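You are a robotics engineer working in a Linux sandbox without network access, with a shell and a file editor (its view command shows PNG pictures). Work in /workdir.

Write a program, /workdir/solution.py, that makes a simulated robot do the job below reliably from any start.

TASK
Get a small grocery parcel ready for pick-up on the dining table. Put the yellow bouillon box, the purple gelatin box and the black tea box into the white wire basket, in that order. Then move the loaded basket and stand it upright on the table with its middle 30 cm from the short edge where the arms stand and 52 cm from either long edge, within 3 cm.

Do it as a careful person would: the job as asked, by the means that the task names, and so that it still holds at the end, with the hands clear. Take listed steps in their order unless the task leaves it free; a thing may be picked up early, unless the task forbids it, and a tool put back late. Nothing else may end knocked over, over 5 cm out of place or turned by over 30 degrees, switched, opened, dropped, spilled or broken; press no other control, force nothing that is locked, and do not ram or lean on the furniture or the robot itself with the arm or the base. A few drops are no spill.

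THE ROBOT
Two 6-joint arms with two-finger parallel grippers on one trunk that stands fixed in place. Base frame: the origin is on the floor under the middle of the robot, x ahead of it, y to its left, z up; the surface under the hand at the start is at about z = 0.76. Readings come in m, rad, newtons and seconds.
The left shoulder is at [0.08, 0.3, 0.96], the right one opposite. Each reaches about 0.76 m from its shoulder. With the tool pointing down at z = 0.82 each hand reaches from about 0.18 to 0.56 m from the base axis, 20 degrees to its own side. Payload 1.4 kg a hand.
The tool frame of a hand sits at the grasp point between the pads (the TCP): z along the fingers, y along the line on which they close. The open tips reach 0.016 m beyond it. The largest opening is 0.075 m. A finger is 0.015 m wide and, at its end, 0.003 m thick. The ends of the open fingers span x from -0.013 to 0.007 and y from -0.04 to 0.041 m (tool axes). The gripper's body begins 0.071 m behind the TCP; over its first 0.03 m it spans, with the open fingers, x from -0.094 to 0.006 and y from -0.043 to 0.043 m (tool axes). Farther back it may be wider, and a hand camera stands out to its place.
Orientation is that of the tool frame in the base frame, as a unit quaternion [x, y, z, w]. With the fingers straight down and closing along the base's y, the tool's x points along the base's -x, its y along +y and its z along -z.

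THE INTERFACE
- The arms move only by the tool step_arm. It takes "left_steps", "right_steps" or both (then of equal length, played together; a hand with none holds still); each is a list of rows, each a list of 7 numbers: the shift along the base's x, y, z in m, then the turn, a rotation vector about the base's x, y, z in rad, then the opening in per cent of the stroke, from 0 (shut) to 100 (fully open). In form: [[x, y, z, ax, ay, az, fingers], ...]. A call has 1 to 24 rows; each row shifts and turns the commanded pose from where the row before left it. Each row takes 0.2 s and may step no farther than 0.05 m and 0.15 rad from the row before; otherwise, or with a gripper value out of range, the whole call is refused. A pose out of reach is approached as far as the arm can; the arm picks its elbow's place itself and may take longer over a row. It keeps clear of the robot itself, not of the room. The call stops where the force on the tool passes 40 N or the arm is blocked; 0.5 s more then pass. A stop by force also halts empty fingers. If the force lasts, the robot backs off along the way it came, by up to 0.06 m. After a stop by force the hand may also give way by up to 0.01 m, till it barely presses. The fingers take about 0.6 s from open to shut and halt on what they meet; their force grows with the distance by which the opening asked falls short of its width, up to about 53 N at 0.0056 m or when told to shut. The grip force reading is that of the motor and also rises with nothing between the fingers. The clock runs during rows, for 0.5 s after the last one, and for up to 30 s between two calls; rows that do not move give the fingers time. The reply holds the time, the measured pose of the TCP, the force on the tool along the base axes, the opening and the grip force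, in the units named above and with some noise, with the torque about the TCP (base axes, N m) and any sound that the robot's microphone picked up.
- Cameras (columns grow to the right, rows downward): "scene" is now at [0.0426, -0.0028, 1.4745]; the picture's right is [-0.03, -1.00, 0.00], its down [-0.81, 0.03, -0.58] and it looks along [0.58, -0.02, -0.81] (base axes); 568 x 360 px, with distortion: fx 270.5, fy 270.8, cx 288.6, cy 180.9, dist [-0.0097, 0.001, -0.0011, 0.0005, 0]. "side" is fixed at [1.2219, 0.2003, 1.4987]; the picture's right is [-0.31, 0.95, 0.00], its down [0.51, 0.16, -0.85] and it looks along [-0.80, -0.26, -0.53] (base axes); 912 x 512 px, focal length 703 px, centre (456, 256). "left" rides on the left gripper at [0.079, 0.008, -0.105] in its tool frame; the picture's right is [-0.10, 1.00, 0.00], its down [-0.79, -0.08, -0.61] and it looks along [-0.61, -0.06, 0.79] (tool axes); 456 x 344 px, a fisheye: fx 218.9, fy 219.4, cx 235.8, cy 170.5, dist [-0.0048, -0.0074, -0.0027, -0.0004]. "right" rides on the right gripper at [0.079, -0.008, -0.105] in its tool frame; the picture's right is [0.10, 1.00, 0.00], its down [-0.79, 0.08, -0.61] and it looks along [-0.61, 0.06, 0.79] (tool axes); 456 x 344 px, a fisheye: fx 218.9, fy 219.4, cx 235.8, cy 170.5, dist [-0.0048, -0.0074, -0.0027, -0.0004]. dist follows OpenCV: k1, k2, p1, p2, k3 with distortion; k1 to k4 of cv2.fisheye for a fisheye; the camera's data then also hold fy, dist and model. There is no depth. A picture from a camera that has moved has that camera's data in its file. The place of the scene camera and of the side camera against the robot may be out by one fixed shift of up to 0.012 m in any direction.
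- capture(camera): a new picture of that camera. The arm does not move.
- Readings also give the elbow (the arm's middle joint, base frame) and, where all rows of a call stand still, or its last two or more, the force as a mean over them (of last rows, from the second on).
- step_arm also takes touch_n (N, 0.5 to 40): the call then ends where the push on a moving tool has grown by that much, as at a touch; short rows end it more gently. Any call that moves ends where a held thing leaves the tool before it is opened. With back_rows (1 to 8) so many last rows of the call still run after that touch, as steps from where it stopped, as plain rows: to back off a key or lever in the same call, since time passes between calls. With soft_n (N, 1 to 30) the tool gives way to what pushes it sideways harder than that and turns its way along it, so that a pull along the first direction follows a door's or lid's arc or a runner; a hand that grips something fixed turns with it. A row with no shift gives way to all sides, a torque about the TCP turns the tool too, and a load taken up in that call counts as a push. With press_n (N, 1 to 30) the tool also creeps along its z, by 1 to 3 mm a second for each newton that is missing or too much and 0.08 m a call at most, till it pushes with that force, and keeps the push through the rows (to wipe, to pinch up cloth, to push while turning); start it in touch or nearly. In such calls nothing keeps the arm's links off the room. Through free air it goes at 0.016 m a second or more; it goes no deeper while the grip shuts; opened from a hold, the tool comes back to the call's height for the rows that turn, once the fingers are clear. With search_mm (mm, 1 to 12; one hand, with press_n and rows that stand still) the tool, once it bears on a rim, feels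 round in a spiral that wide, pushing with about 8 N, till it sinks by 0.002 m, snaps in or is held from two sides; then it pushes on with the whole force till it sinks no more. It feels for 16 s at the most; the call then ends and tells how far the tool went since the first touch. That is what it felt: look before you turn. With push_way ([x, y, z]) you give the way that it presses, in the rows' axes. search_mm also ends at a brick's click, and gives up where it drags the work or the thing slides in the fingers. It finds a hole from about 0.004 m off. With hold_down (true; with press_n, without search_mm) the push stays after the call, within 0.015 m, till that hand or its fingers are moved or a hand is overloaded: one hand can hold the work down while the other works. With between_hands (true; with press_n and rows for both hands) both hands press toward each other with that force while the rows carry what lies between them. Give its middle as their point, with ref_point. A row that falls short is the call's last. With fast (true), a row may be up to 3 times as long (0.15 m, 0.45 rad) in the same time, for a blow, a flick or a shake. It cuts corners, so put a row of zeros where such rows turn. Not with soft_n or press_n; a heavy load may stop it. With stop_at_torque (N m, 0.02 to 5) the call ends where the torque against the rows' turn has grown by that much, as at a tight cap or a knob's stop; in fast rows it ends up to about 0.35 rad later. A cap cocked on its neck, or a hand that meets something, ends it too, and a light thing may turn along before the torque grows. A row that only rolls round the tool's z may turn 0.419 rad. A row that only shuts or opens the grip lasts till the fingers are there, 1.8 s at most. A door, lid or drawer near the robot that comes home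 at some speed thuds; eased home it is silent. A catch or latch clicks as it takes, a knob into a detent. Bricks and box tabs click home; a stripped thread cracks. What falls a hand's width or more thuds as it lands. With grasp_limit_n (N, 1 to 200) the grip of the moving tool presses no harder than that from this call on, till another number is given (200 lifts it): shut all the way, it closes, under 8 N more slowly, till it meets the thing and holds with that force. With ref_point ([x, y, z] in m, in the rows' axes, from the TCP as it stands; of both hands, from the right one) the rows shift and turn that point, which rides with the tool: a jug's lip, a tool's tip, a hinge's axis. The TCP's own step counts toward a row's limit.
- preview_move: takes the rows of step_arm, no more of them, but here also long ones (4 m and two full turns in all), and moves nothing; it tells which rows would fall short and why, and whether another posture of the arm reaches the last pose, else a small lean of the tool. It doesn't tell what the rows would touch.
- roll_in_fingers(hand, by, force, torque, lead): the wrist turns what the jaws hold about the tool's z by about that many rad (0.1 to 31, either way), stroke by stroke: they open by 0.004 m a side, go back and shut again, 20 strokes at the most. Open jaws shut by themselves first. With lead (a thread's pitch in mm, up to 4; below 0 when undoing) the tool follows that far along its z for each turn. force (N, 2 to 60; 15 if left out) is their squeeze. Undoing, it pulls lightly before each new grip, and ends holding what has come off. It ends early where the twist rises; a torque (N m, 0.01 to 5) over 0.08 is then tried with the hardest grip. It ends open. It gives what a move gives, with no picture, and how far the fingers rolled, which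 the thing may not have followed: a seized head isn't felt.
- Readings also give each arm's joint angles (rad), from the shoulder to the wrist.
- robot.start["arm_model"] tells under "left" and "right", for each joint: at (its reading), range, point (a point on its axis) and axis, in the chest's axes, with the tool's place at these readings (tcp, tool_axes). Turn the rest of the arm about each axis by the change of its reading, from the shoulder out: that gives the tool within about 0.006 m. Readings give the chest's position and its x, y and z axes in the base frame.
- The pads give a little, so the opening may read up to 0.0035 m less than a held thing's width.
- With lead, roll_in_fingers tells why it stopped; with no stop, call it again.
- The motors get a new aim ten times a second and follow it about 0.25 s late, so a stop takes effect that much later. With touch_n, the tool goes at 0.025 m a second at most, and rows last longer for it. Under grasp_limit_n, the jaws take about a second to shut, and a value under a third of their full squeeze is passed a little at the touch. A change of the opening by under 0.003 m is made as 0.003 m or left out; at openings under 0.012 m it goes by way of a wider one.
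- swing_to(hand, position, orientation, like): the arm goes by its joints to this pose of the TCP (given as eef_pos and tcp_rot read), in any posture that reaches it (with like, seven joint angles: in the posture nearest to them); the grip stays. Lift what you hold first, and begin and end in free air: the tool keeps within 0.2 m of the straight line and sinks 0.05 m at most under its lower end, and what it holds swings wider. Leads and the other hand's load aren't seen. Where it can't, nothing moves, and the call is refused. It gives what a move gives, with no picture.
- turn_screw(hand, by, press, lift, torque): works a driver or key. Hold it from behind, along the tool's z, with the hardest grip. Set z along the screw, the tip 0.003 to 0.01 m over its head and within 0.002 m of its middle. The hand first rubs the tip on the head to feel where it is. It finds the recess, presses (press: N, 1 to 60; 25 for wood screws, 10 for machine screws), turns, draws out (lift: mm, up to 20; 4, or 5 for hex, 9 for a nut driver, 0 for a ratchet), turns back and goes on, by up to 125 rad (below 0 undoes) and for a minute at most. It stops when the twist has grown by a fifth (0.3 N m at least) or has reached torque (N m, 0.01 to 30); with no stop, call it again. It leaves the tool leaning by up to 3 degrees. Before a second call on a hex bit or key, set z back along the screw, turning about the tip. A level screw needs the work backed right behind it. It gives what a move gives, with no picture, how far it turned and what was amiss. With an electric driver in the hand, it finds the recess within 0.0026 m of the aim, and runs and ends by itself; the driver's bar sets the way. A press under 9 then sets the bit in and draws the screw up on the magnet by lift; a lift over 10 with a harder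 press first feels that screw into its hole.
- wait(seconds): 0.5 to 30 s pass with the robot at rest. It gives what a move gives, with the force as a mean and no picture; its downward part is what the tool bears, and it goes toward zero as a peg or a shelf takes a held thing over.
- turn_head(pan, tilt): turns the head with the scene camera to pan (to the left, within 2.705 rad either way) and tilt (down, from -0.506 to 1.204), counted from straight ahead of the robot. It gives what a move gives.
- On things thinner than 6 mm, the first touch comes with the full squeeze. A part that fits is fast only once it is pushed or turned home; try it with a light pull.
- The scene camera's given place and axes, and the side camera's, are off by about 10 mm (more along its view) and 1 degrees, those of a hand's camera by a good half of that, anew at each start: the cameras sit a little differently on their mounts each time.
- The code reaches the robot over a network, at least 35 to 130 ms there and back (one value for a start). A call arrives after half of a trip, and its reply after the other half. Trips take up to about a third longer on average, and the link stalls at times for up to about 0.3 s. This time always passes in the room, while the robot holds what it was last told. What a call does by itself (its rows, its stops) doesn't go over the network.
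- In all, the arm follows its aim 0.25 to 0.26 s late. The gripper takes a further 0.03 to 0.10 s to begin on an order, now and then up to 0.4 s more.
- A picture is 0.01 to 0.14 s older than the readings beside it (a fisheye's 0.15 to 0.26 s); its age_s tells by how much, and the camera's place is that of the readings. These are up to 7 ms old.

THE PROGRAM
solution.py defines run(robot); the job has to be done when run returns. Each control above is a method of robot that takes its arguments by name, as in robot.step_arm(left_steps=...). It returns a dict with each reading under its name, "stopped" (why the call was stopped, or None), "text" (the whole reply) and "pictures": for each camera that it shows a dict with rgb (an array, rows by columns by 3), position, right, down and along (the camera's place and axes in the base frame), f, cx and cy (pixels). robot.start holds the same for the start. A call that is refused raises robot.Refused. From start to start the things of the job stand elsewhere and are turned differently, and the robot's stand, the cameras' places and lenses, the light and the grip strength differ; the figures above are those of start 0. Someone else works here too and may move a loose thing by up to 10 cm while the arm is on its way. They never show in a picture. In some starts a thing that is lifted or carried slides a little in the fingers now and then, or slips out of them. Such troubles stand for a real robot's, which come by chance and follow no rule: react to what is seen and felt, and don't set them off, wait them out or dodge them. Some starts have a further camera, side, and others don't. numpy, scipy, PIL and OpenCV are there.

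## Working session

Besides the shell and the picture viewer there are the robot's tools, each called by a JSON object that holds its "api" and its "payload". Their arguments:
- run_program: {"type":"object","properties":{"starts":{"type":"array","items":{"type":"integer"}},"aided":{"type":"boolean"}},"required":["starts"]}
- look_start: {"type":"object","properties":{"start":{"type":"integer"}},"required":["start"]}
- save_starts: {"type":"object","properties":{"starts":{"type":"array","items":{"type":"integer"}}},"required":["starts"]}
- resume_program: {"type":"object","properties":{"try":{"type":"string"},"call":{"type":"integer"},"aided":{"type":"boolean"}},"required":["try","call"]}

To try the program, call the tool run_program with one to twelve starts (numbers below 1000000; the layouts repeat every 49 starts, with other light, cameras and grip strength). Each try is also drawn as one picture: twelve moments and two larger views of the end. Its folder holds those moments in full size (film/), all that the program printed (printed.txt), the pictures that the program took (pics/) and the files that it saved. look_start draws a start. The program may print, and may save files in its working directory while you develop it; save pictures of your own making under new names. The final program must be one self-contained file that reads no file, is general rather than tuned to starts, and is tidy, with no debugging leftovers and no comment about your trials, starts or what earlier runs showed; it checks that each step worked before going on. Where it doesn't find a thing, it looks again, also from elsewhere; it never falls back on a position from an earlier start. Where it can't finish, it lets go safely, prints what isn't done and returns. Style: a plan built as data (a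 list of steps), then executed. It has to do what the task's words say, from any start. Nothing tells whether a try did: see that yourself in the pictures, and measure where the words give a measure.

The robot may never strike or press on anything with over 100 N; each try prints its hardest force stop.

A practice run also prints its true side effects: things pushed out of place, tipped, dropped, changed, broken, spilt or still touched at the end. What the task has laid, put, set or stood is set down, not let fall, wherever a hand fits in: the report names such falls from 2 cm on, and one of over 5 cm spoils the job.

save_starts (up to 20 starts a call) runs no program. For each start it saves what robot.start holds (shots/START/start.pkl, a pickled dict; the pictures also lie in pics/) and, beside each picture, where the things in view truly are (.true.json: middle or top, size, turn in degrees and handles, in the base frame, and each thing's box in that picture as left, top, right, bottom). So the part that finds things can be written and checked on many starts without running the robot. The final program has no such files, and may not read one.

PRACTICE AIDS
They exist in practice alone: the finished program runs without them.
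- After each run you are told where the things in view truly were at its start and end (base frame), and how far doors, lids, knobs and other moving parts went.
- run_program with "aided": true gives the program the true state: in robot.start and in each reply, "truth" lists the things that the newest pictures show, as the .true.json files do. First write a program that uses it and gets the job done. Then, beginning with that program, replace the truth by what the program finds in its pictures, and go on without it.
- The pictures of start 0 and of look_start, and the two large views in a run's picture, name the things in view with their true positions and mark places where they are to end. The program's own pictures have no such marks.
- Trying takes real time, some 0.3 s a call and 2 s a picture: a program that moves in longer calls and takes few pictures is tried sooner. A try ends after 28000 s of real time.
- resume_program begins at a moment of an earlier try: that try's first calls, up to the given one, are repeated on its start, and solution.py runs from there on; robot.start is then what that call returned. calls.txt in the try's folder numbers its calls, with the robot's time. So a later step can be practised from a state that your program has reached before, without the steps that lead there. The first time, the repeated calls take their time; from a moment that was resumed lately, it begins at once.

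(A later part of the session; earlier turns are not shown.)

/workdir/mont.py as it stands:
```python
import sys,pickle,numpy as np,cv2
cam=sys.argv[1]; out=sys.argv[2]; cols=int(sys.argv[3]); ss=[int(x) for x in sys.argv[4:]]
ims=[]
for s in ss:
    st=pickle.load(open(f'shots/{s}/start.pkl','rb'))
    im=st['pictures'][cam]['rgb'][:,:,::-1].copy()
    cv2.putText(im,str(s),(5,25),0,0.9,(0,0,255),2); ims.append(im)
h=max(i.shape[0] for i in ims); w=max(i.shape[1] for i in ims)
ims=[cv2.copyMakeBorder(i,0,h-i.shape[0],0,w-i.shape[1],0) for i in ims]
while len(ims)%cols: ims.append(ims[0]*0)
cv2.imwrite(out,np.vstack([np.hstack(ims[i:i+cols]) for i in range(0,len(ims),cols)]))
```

View /workdir/v/m1.png

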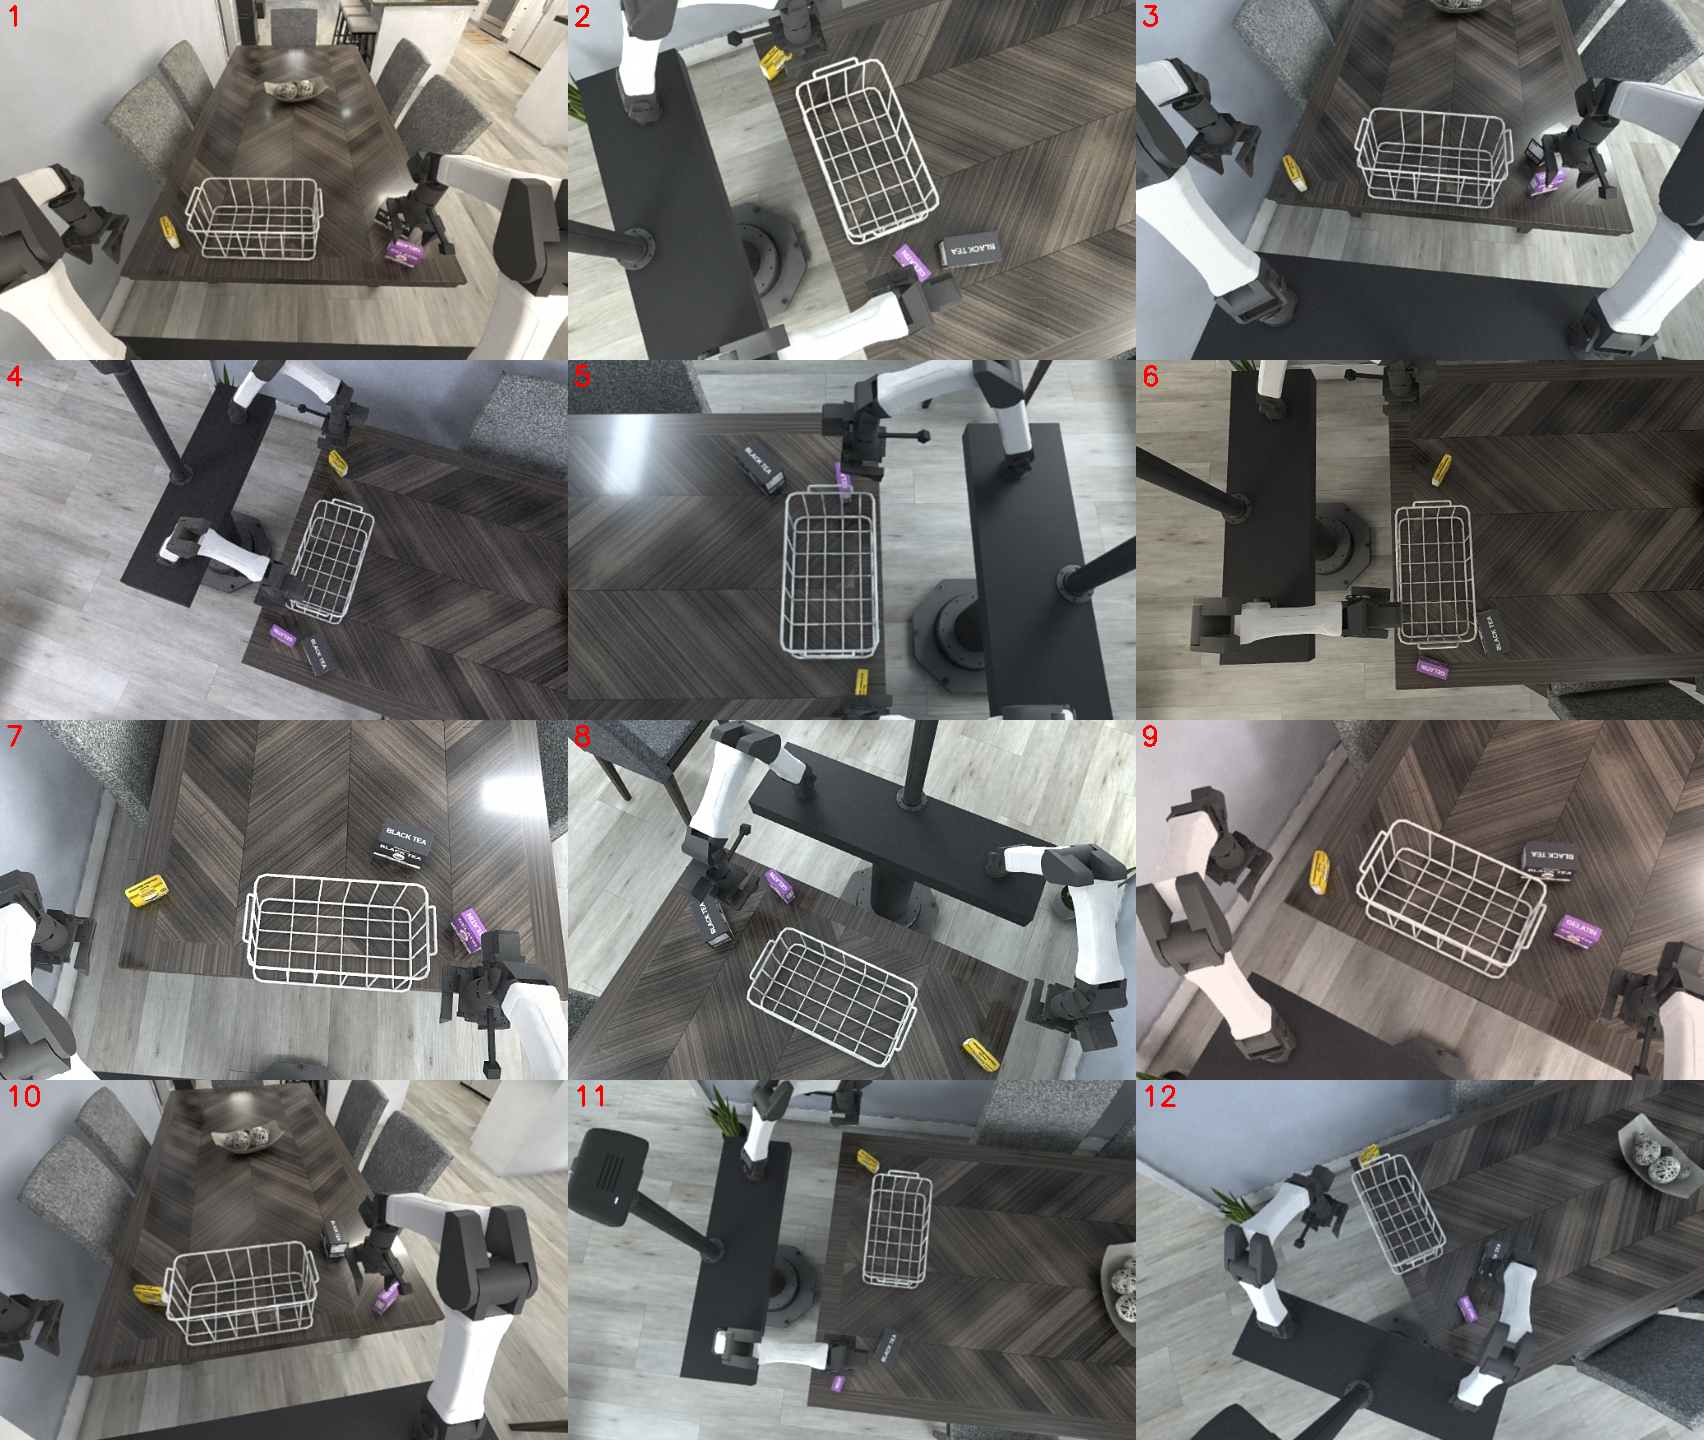

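```bash
cd /workdir; python3 mont.py scene v/m2.png 3 13 14 15 16 17 18 19 20 21 22 23 24; python3 mont.py scene v/m3.png 3 25 26 27 28 29 30 31 32 33 34 35 36;python3 mont.py scene v/m4.png 3 37 39 40 41 42 43 45 46 47 48 61 110
python3 - <<'E'
import pickle,os,numpy as np
np.set_printoptions(precision=2,suppress=True)
for s in sorted(int(x) for x in os.listdir('/workdir/shots')):
    st=pickle.load(open(f'/workdir/shots/{s}/start.pkl','rb'))
    p=st['pictures']
    print(s,np.array(st['left_eef_pos']),np.array(st['right_eef_pos']),st.get('head pan, tilt'),p['scene']['position'],p['scene']['f'],p['scene']['rgb'].shape[:2],p['left']['f'],p['left']['rgb'].shape[:2],p['left'].get('model'),p['scene'].get('model'),'side' in p and p['side']['position'], st['chest position'][2])
E
```

```text
0 [0.31 0.3  0.89] [ 0.4  -0.3   0.89] [-0.031, 0.948] [ 0.04 -0.    1.47] 270.5 (360, 568) 218.9 (344, 456) fisheye radial [1.22 0.2  1.5 ] 0.9601
1 [0.32 0.54 0.88] [ 0.4  -0.3   0.88] [0.021, 0.819] [0.05 0.   1.49] 244.9 (360, 568) 218.9 (344, 456) fisheye radial [0.9  0.35 1.78] 0.96
2 [0.4  0.3  0.89] [ 0.4  -0.3   0.88] None [ 0.38 -0.24  1.87] 477.9 (360, 568) 218.9 (344, 456) fisheye radial [1.19 0.57 1.85] 0.9599
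3 [0.34 0.52 0.89] [ 0.4  -0.3   0.88] [0.093, 1.049] [0.03 0.01 1.47] 268.6 (360, 568) 218.9 (344, 456) fisheye radial [ 1.01 -0.83  1.78] 0.96
4 [0.4  0.3  0.89] [ 0.4  -0.3   0.88] None [ 0.6  -0.54  2.2 ] 412.7 (360, 568) 218.9 (344, 456) fisheye radial [ 0.8  -0.8   1.51] 0.9598
5 [0.4  0.3  0.88] [ 0.4  -0.3   0.88] None [0.47 0.26 1.87] 455.1 (360, 568) 218.9 (344, 456) fisheye radial [1.41 0.4  1.74] 0.9601
6 [0.4  0.3  0.89] [ 0.3  -0.3   0.88] None [ 0.47 -0.27  1.87] 366.3 (360, 568) 218.9 (344, 456) fisheye radial [ 1.   -0.57  1.55] 0.96
7 [0.35 0.51 0.89] [ 0.31 -0.3   0.88] None [0.18 0.03 1.87] 477.9 (360, 568) 218.9 (344, 456) fisheye radial [ 0.99 -0.32  1.69] 0.9599
8 [0.34 0.52 0.89] [ 0.4  -0.3   0.88] None [0.68 0.18 1.92] 431.1 (360, 568) 218.9 (344, 456) fisheye radial [-0.19  0.78  1.28] 0.9602
9 [0.29 0.57 0.89] [ 0.4  -0.3   0.88] None [0.16 0.   1.85] 477.9 (360, 568) 218.9 (344, 456) fisheye radial [1.16 0.19 1.61] 0.9601
10 [0.35 0.51 0.89] [ 0.4  -0.3   0.88] [-0.166, 0.873] [ 0.05 -0.02  1.48] 264.8 (360, 568) 218.9 (344, 456) fisheye radial [ 0.94 -0.47  1.6 ] 0.9603
11 [0.32 0.54 0.89] [ 0.4  -0.3   0.88] None [ 0.5  -0.25  2.26] 419.2 (360, 568) 218.9 (344, 456) fisheye radial [ 1.2  -0.04  2.05] 0.9599
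12 [0.4  0.3  0.89] [ 0.4  -0.3   0.88] None [ 0.22 -0.11  1.88] 308.1 (360, 568) 218.9 (344, 456) fisheye radial [ 0.78 -0.77  1.98] 0.96
13 [0.35 0.51 0.89] [ 0.4  -0.3   0.88] None [ 0.25 -0.25  1.93] 477.9 (360, 568) 218.9 (344, 456) fisheye radial [-0.38 -0.64  1.79] 0.9601
14 [0.4  0.3  0.89] [ 0.39 -0.22  0.89] None [0.67 0.19 2.24] 477.9 (360, 568) 218.9 (344, 456) fisheye radial [0.72 0.53 1.64] 0.96
15 [0.31 0.55 0.89] [ 0.4  -0.3   0.88] None [ 0.67 -0.07  1.9 ] 408.1 (360, 568) 218.9 (344, 456) fisheye radial [0.26 0.76 1.68] 0.96
16 [0.4  0.3  0.89] [ 0.4  -0.3   0.89] [-0.075, 0.911] [ 0.05 -0.01  1.48] 289.8 (360, 568) 218.9 (344, 456) fisheye radial [1.04 0.3  1.48] 0.9602
17 [0.4  0.3  0.89] [ 0.4  -0.3   0.88] None [ 0.7  -0.21  1.85] 385.6 (360, 568) 218.9 (344, 456) fisheye radial [-0.49 -0.68  1.65] 0.96
18 [0.4  0.3  0.89] [ 0.4  -0.3   0.88] None [ 0.69 -0.5   2.23] 410.1 (360, 568) 218.9 (344, 456) fisheye radial [-0.03 -0.76  1.99] 0.9599
19 [0.4  0.3  0.89] [ 0.4  -0.3   0.89] None [0.31 0.26 1.88] 327.8 (360, 568) 218.9 (344, 456) fisheye radial [ 1.19 -0.53  1.7 ] 0.96
20 [0.4  0.3  0.89] [ 0.4  -0.3   0.89] None [ 0.09 -0.3   2.24] 477.9 (360, 568) 218.9 (344, 456) fisheye radial [0.94 0.05 1.77] 0.9602
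21 [0.4  0.3  0.88] [ 0.4  -0.3   0.88] None [ 1.1  -0.1   1.66] 461.2 (360, 568) 218.9 (344, 456) fisheye radial [ 1.02 -0.75  1.91] 0.96
22 [0.4  0.3  0.88] [ 0.31 -0.3   0.88] None [ 0.75 -0.12  1.95] 477.9 (360, 568) 218.9 (344, 456) fisheye radial [ 1.27 -0.27  1.58] 0.9601
23 [0.35 0.51 0.89] [ 0.4  -0.3   0.88] None [ 0.71 -0.18  1.9 ] 346.6 (360, 568) 218.9 (344, 456) fisheye radial [ 0.88 -0.69  1.46] 0.9601
24 [0.4  0.3  0.89] [ 0.4  -0.3   0.89] None [ 0.59 -0.32  1.89] 323.6 (360, 568) 218.9 (344, 456) fisheye radial [ 1.41 -0.62  1.67] 0.96
25 [0.4  0.3  0.89] [ 0.31 -0.3   0.88] None [ 0.57 -0.18  1.86] 361.0 (360, 568) 218.9 (344, 456) fisheye radial [1.1  0.13 1.53] 0.96
26 [0.35 0.51 0.89] [ 0.4  -0.3   0.88] None [0.41 0.16 1.97] 368.0 (360, 568) 218.9 (344, 456) fisheye radial [ 0.9  -0.65  1.52] 0.96
27 [0.35 0.51 0.89] [ 0.39 -0.3   0.88] None [0.6  0.13 1.93] 477.9 (360, 568) 218.9 (344, 456) fisheye radial [ 0.97 -0.57  1.54] 0.9599
28 [0.33 0.53 0.89] [ 0.4  -0.3   0.88] [0.201, 0.918] [0.04 0.02 1.48] 260.9 (360, 568) 218.9 (344, 456) fisheye radial [ 1.02 -0.3   1.65] 0.96
29 [0.33 0.53 0.89] [ 0.4  -0.3   0.88] None [0.15 0.08 1.91] 477.9 (360, 568) 218.9 (344, 456) fisheye radial [ 0.68 -0.64  1.66] 0.9602
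30 [0.4  0.3  0.89] [ 0.4  -0.3   0.88] None [ 0.49 -0.61  1.68] 340.5 (360, 568) 218.9 (344, 456) fisheye radial [-0.25 -0.45  1.53] 0.9602
31 [0.31 0.3  0.89] [ 0.4  -0.3   0.89] None [ 0.24 -0.07  1.89] 477.9 (360, 568) 218.9 (344, 456) fisheye radial [1.2  0.21 1.51] 0.9599
32 [0.4  0.3  0.89] [ 0.4  -0.3   0.88] None [ 0.66 -0.28  1.84] 355.1 (360, 568) 218.9 (344, 456) fisheye radial [ 0.78 -1.29  2.04] 0.96
33 [0.4  0.3  0.88] [ 0.4  -0.3   0.88] None [ 0.64 -0.38  1.89] 312.2 (360, 568) 218.9 (344, 456) fisheye radial [1.36 0.26 1.87] 0.9599
34 [0.34 0.52 0.89] [ 0.4  -0.3   0.88] None [0.31 0.23 1.97] 366.2 (360, 568) 218.9 (344, 456) fisheye radial [ 1.02 -0.54  1.53] 0.9601
35 [0.4  0.3  0.89] [ 0.31 -0.3   0.88] None [ 0.39 -0.24  1.94] 385.1 (360, 568) 218.9 (344, 456) fisheye radial [ 0.43 -0.97  1.97] 0.9599
36 [0.4  0.3  0.89] [ 0.39 -0.22  0.89] None [ 0.28 -0.1   1.89] 477.9 (360, 568) 218.9 (344, 456) fisheye radial [0.92 0.81 1.78] 0.9599
37 [0.31 0.55 0.89] [ 0.4  -0.3   0.88] None [0.34 0.21 1.98] 301.4 (360, 568) 218.9 (344, 456) fisheye radial [ 0.93 -0.05  1.79] 0.9599
39 [0.36 0.49 0.89] [ 0.4  -0.3   0.88] None [0.43 0.27 1.95] 363.5 (360, 568) 218.9 (344, 456) fisheye radial [-0.35 -0.52  1.41] 0.96
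40 [0.4  0.3  0.89] [ 0.39 -0.22  0.89] None [ 0.34 -0.11  1.91] 477.9 (360, 568) 218.9 (344, 456) fisheye radial [ 0.83 -0.43  1.74] 0.9599
41 [0.4  0.3  0.89] [ 0.4  -0.3   0.89] None [ 0.76 -0.08  1.89] 477.9 (360, 568) 218.9 (344, 456) fisheye radial [ 0.59 -0.98  1.92] 0.9601
42 [0.4  0.3  0.88] [ 0.4  -0.3   0.88] None [0.39 0.21 1.88] 444.2 (360, 568) 218.9 (344, 456) fisheye radial [ 0.36 -0.49  1.64] 0.9601
43 [0.3  0.56 0.89] [ 0.4  -0.3   0.88] None [0.1  0.04 1.86] 453.1 (360, 568) 218.9 (344, 456) fisheye radial [1.38 0.33 1.79] 0.9598
45 [0.4  0.3  0.89] [ 0.4  -0.3   0.88] None [ 0.43 -0.3   1.91] 355.8 (360, 568) 218.9 (344, 456) fisheye radial [ 1.2  -0.36  1.52] 0.9597
46 [0.4  0.3  0.88] [ 0.31 -0.3   0.88] [-0.127, 0.923] [ 0.04 -0.01  1.48] 280.6 (360, 568) 218.9 (344, 456) fisheye radial [ 0.77 -0.51  1.74] 0.96
47 [0.31 0.56 0.89] [ 0.4  -0.3   0.88] None [0.35 0.08 1.92] 452.7 (360, 568) 218.9 (344, 456) fisheye radial [0.16 0.77 1.62] 0.96
48 [0.32 0.55 0.89] [ 0.4  -0.3   0.88] None [0.52 0.26 2.26] 477.9 (360, 568) 218.9 (344, 456) fisheye radial [ 1.11 -0.2   1.59] 0.9599
61 [0.4  0.3  0.89] [ 0.4  -0.3   0.88] None [ 0.26 -0.13  1.89] 297.5 (360, 568) 218.9 (344, 456) fisheye radial [ 0.7  -0.92  1.87] 0.9598
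110 [0.4  0.3  0.89] [ 0.4  -0.3   0.88] None [0.22 0.   1.88] 341.1 (360, 568) 218.9 (344, 456) fisheye radial [ 0.7  -0.93  1.84] 0.9601
```

View /workdir/v/m2.png

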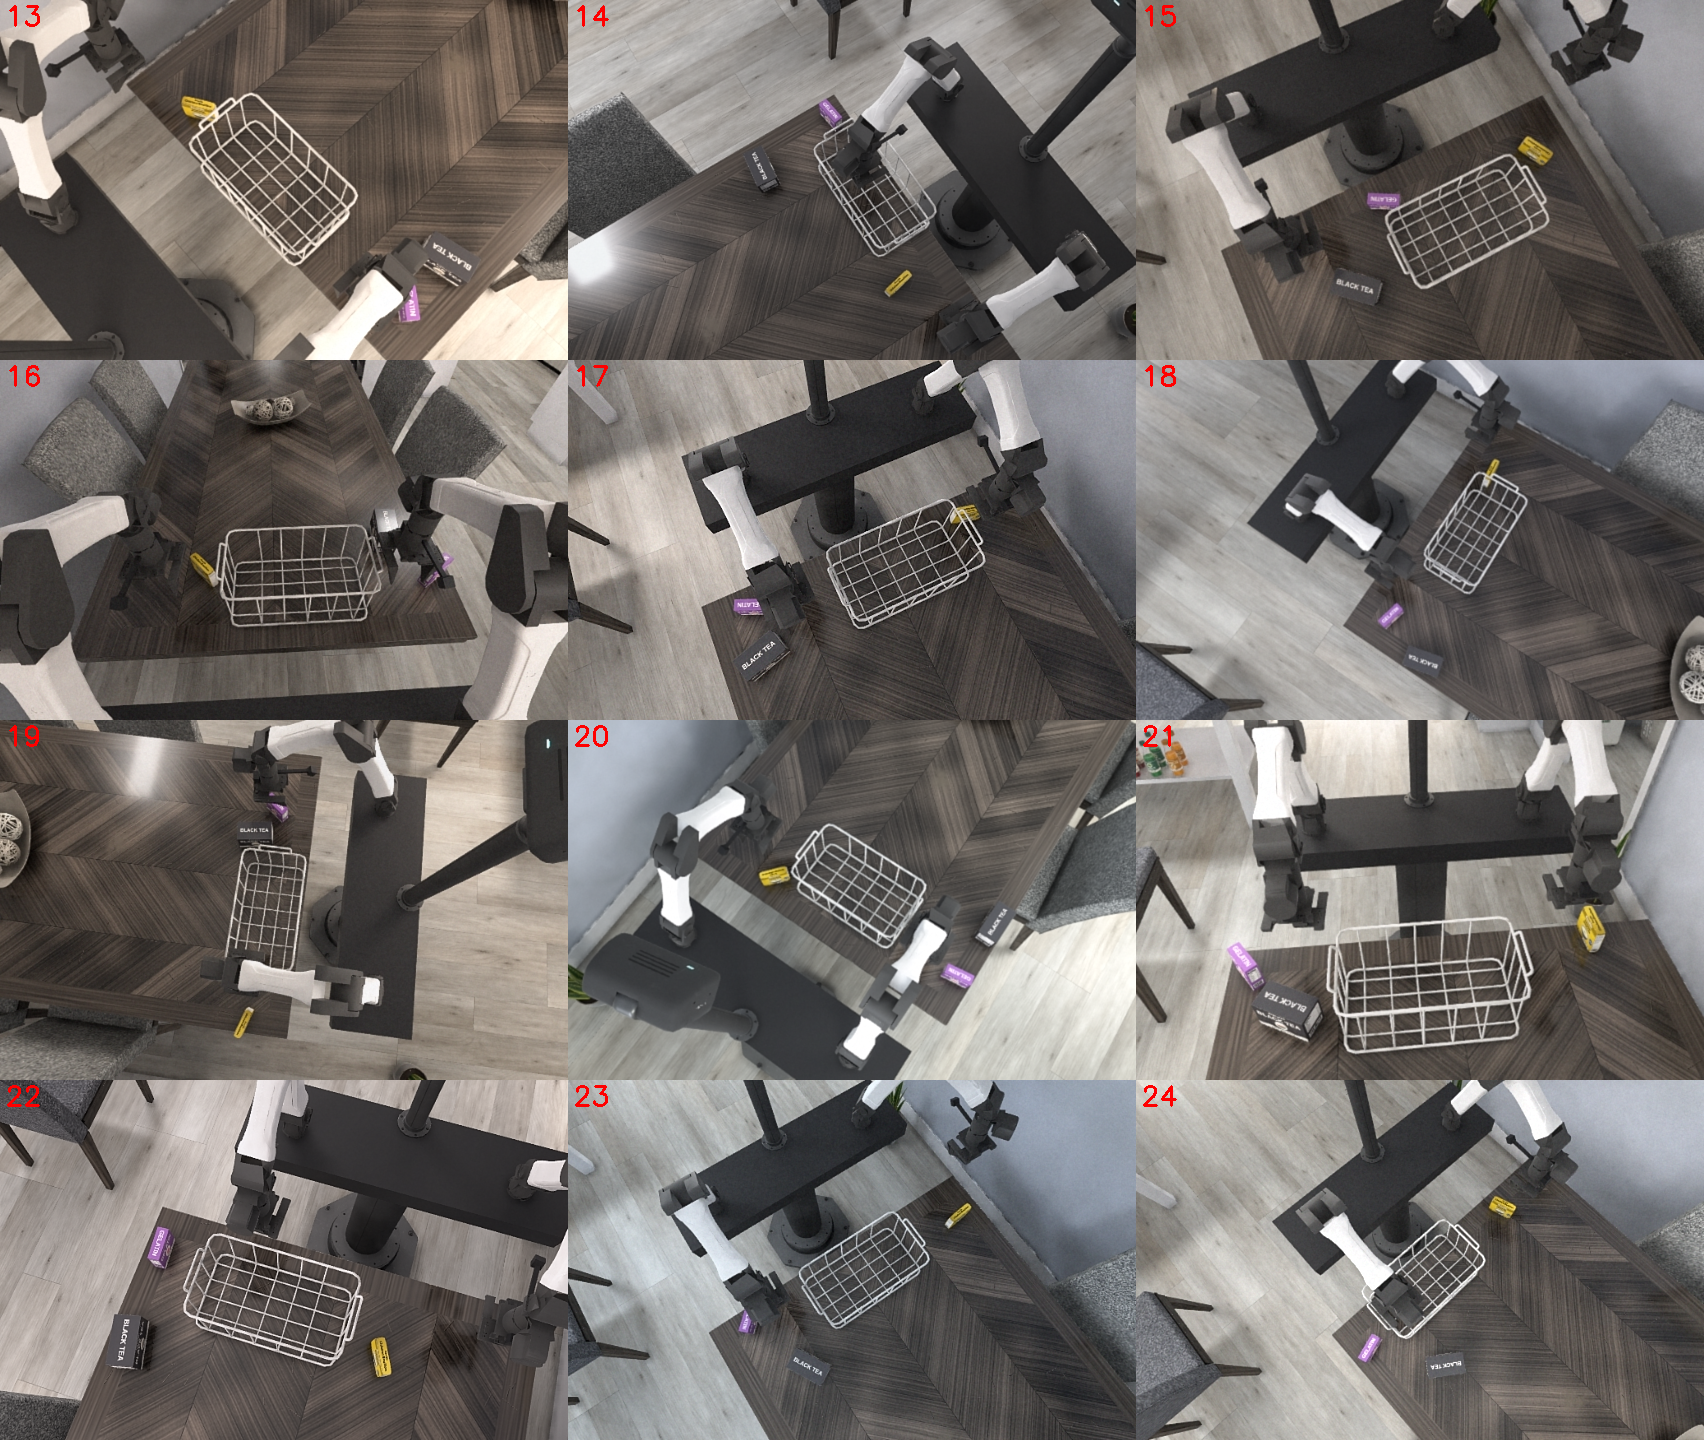

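View /workdir/v/m4.png

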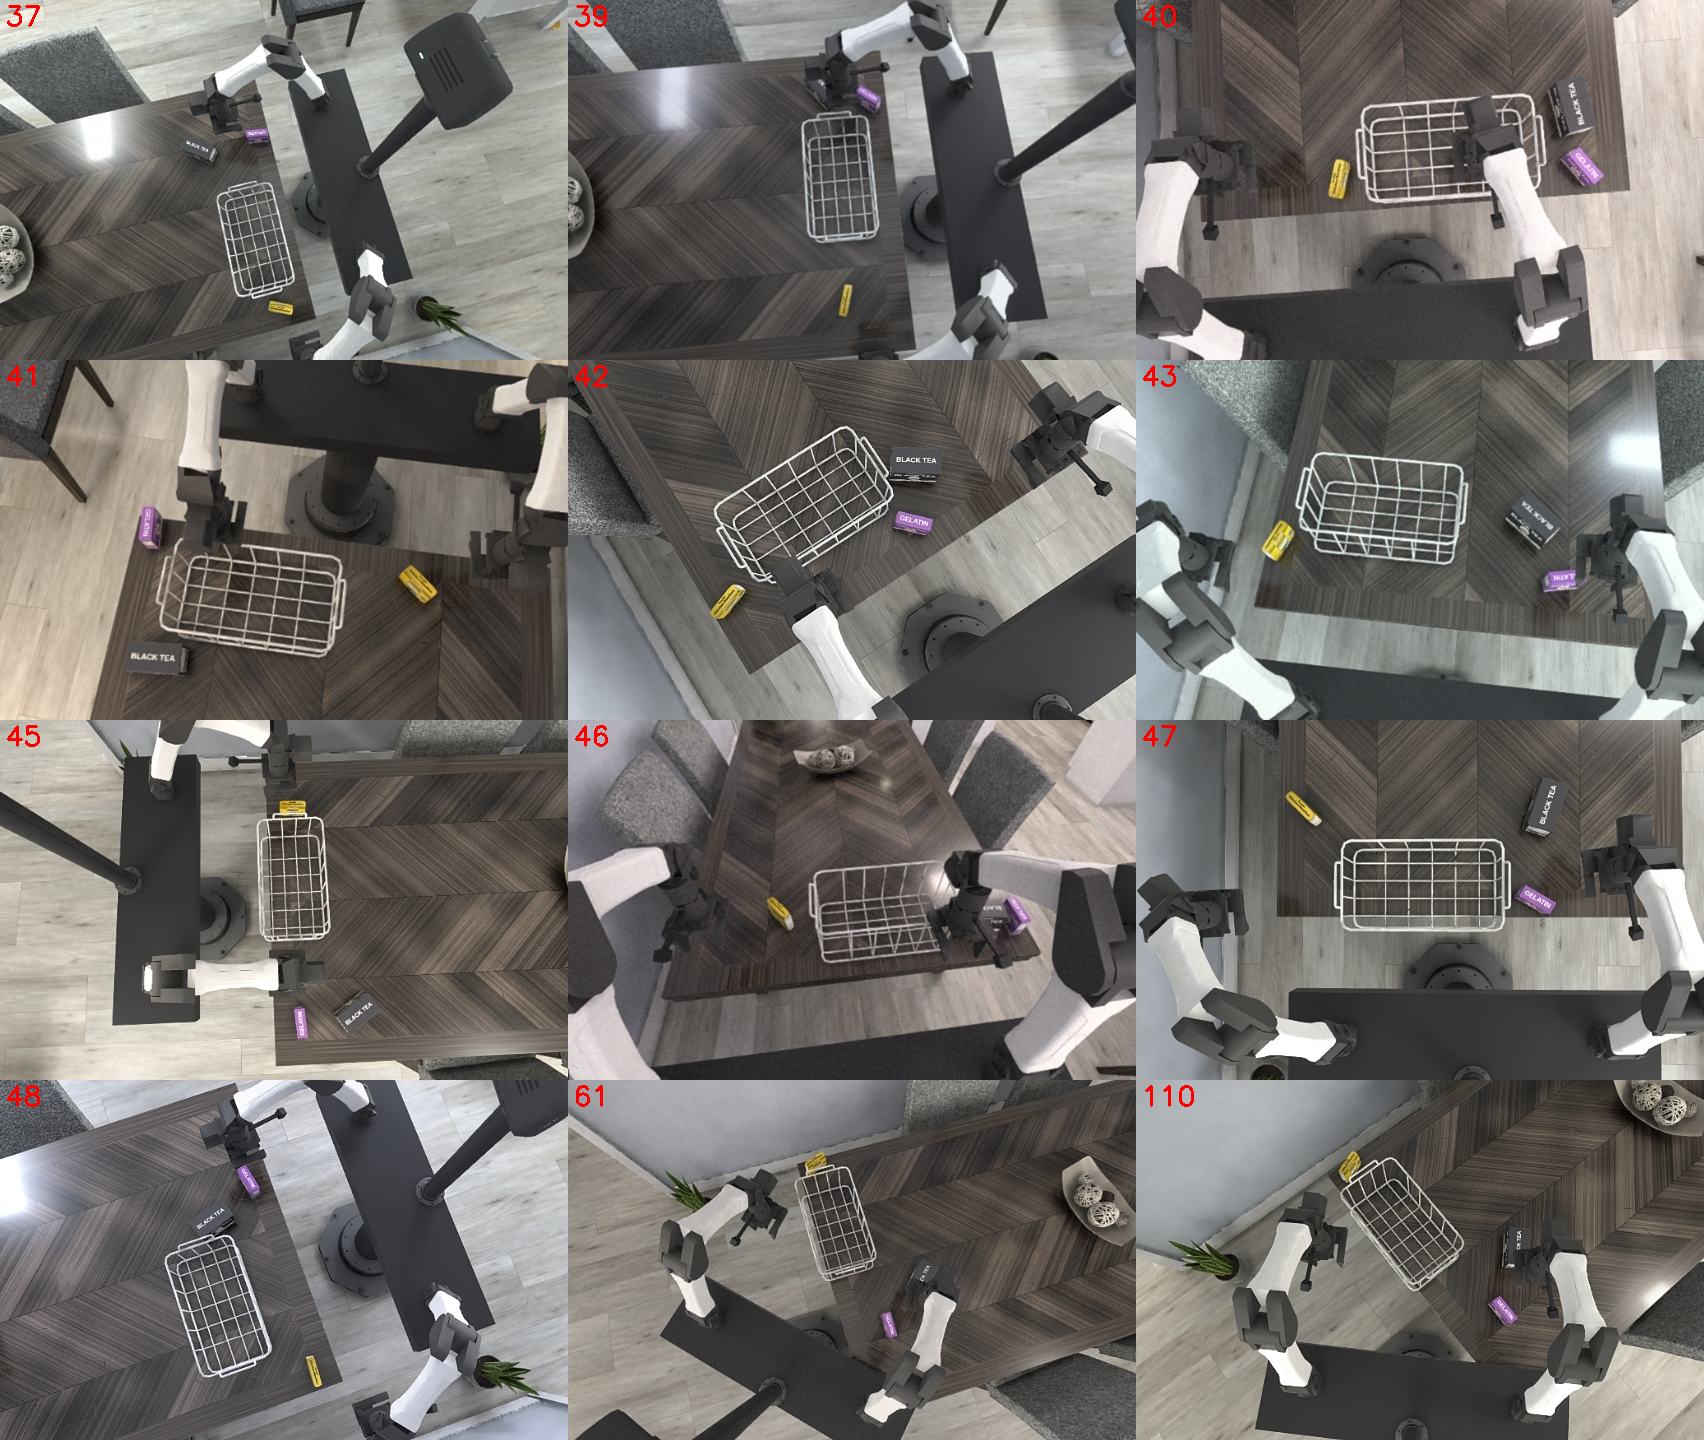

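```bash
cd /workdir; cat > common.py <<'E'
import json,glob,pickle,os,numpy as np,cv2
np.set_printoptions(precision=4,suppress=True,linewidth=170)
def load(s):
    st=pickle.load(open(f'/workdir/shots/{s}/start.pkl','rb'))
    T={}
    for f in glob.glob(f'/workdir/shots/{s}/pics/*.true.json'):
        for t in json.load(open(f))['things']: T[t['name']]=t
    return st,T
STARTS=sorted(int(x) for x in os.listdir('/workdir/shots'))
def save(name,rgb,k=1):
    if k!=1: rgb=cv2.resize(rgb,None,fx=k,fy=k,interpolation=cv2.INTER_CUBIC)
    cv2.imwrite('/workdir/v/'+name,rgb[:,:,::-1] if rgb.ndim==3 else rgb)
def grid(ims,cols):
    h=max(i.shape[0] for i in ims); w=max(i.shape[1] for i in ims)
    ims=[cv2.copyMakeBorder(i,0,h-i.shape[0],0,w-i.shape[1],0) for i in ims]
    while len(ims)%cols: ims.append(ims[0]*0)
    return np.vstack([np.hstack(ims[i:i+cols]) for i in range(0,len(ims),cols)])
E
python3 - <<'E'
import sys; sys.path.insert(0,'/workdir')
from common import *
L=[]
for s in STARTS:
    for t in json.load(open(f'/workdir/shots/{s}/pics/000_side.true.json'))['things']:
        if t['name']=='freezer basket':
            b=t['box']; 
            if b[3]<505 and b[0]>0: L.append(((b[2]-b[0])*(b[3]-b[1]),s,b))
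L.sort(reverse=True); print(L[:8])
ims=[]
for a,s,b in L[:4]:
    st,T=load(s); im=st['pictures']['side']['rgb'][max(0,b[1]-15):b[3]+15,max(0,b[0]-15):b[2]+15]
    ims.append(cv2.resize(im,None,fx=2,fy=2,interpolation=cv2.INTER_CUBIC))
save('a.png',grid(ims,2))
ims=[]
for s,c in [(1,'left'),(3,'left'),(6,'right'),(22,'right')]:
    st,T=load(s); ims.append(cv2.resize(st['pictures'][c]['rgb'],None,fx=1.7,fy=1.7,interpolation=cv2.INTER_CUBIC))
save('b.png',grid(ims,2))
E
```

```text
[(74382, 16, [350, 234, 644, 487]), (71838, 31, [376, 267, 683, 501]), (65700, 20, [354, 256, 646, 481]), (60554, 47, [341, 188, 562, 462]), (58656, 25, [317, 255, 599, 463]), (51302, 46, [384, 195, 611, 421]), (49980, 14, [369, 174, 573, 419]), (49250, 15, [221, 155, 418, 405])]
```

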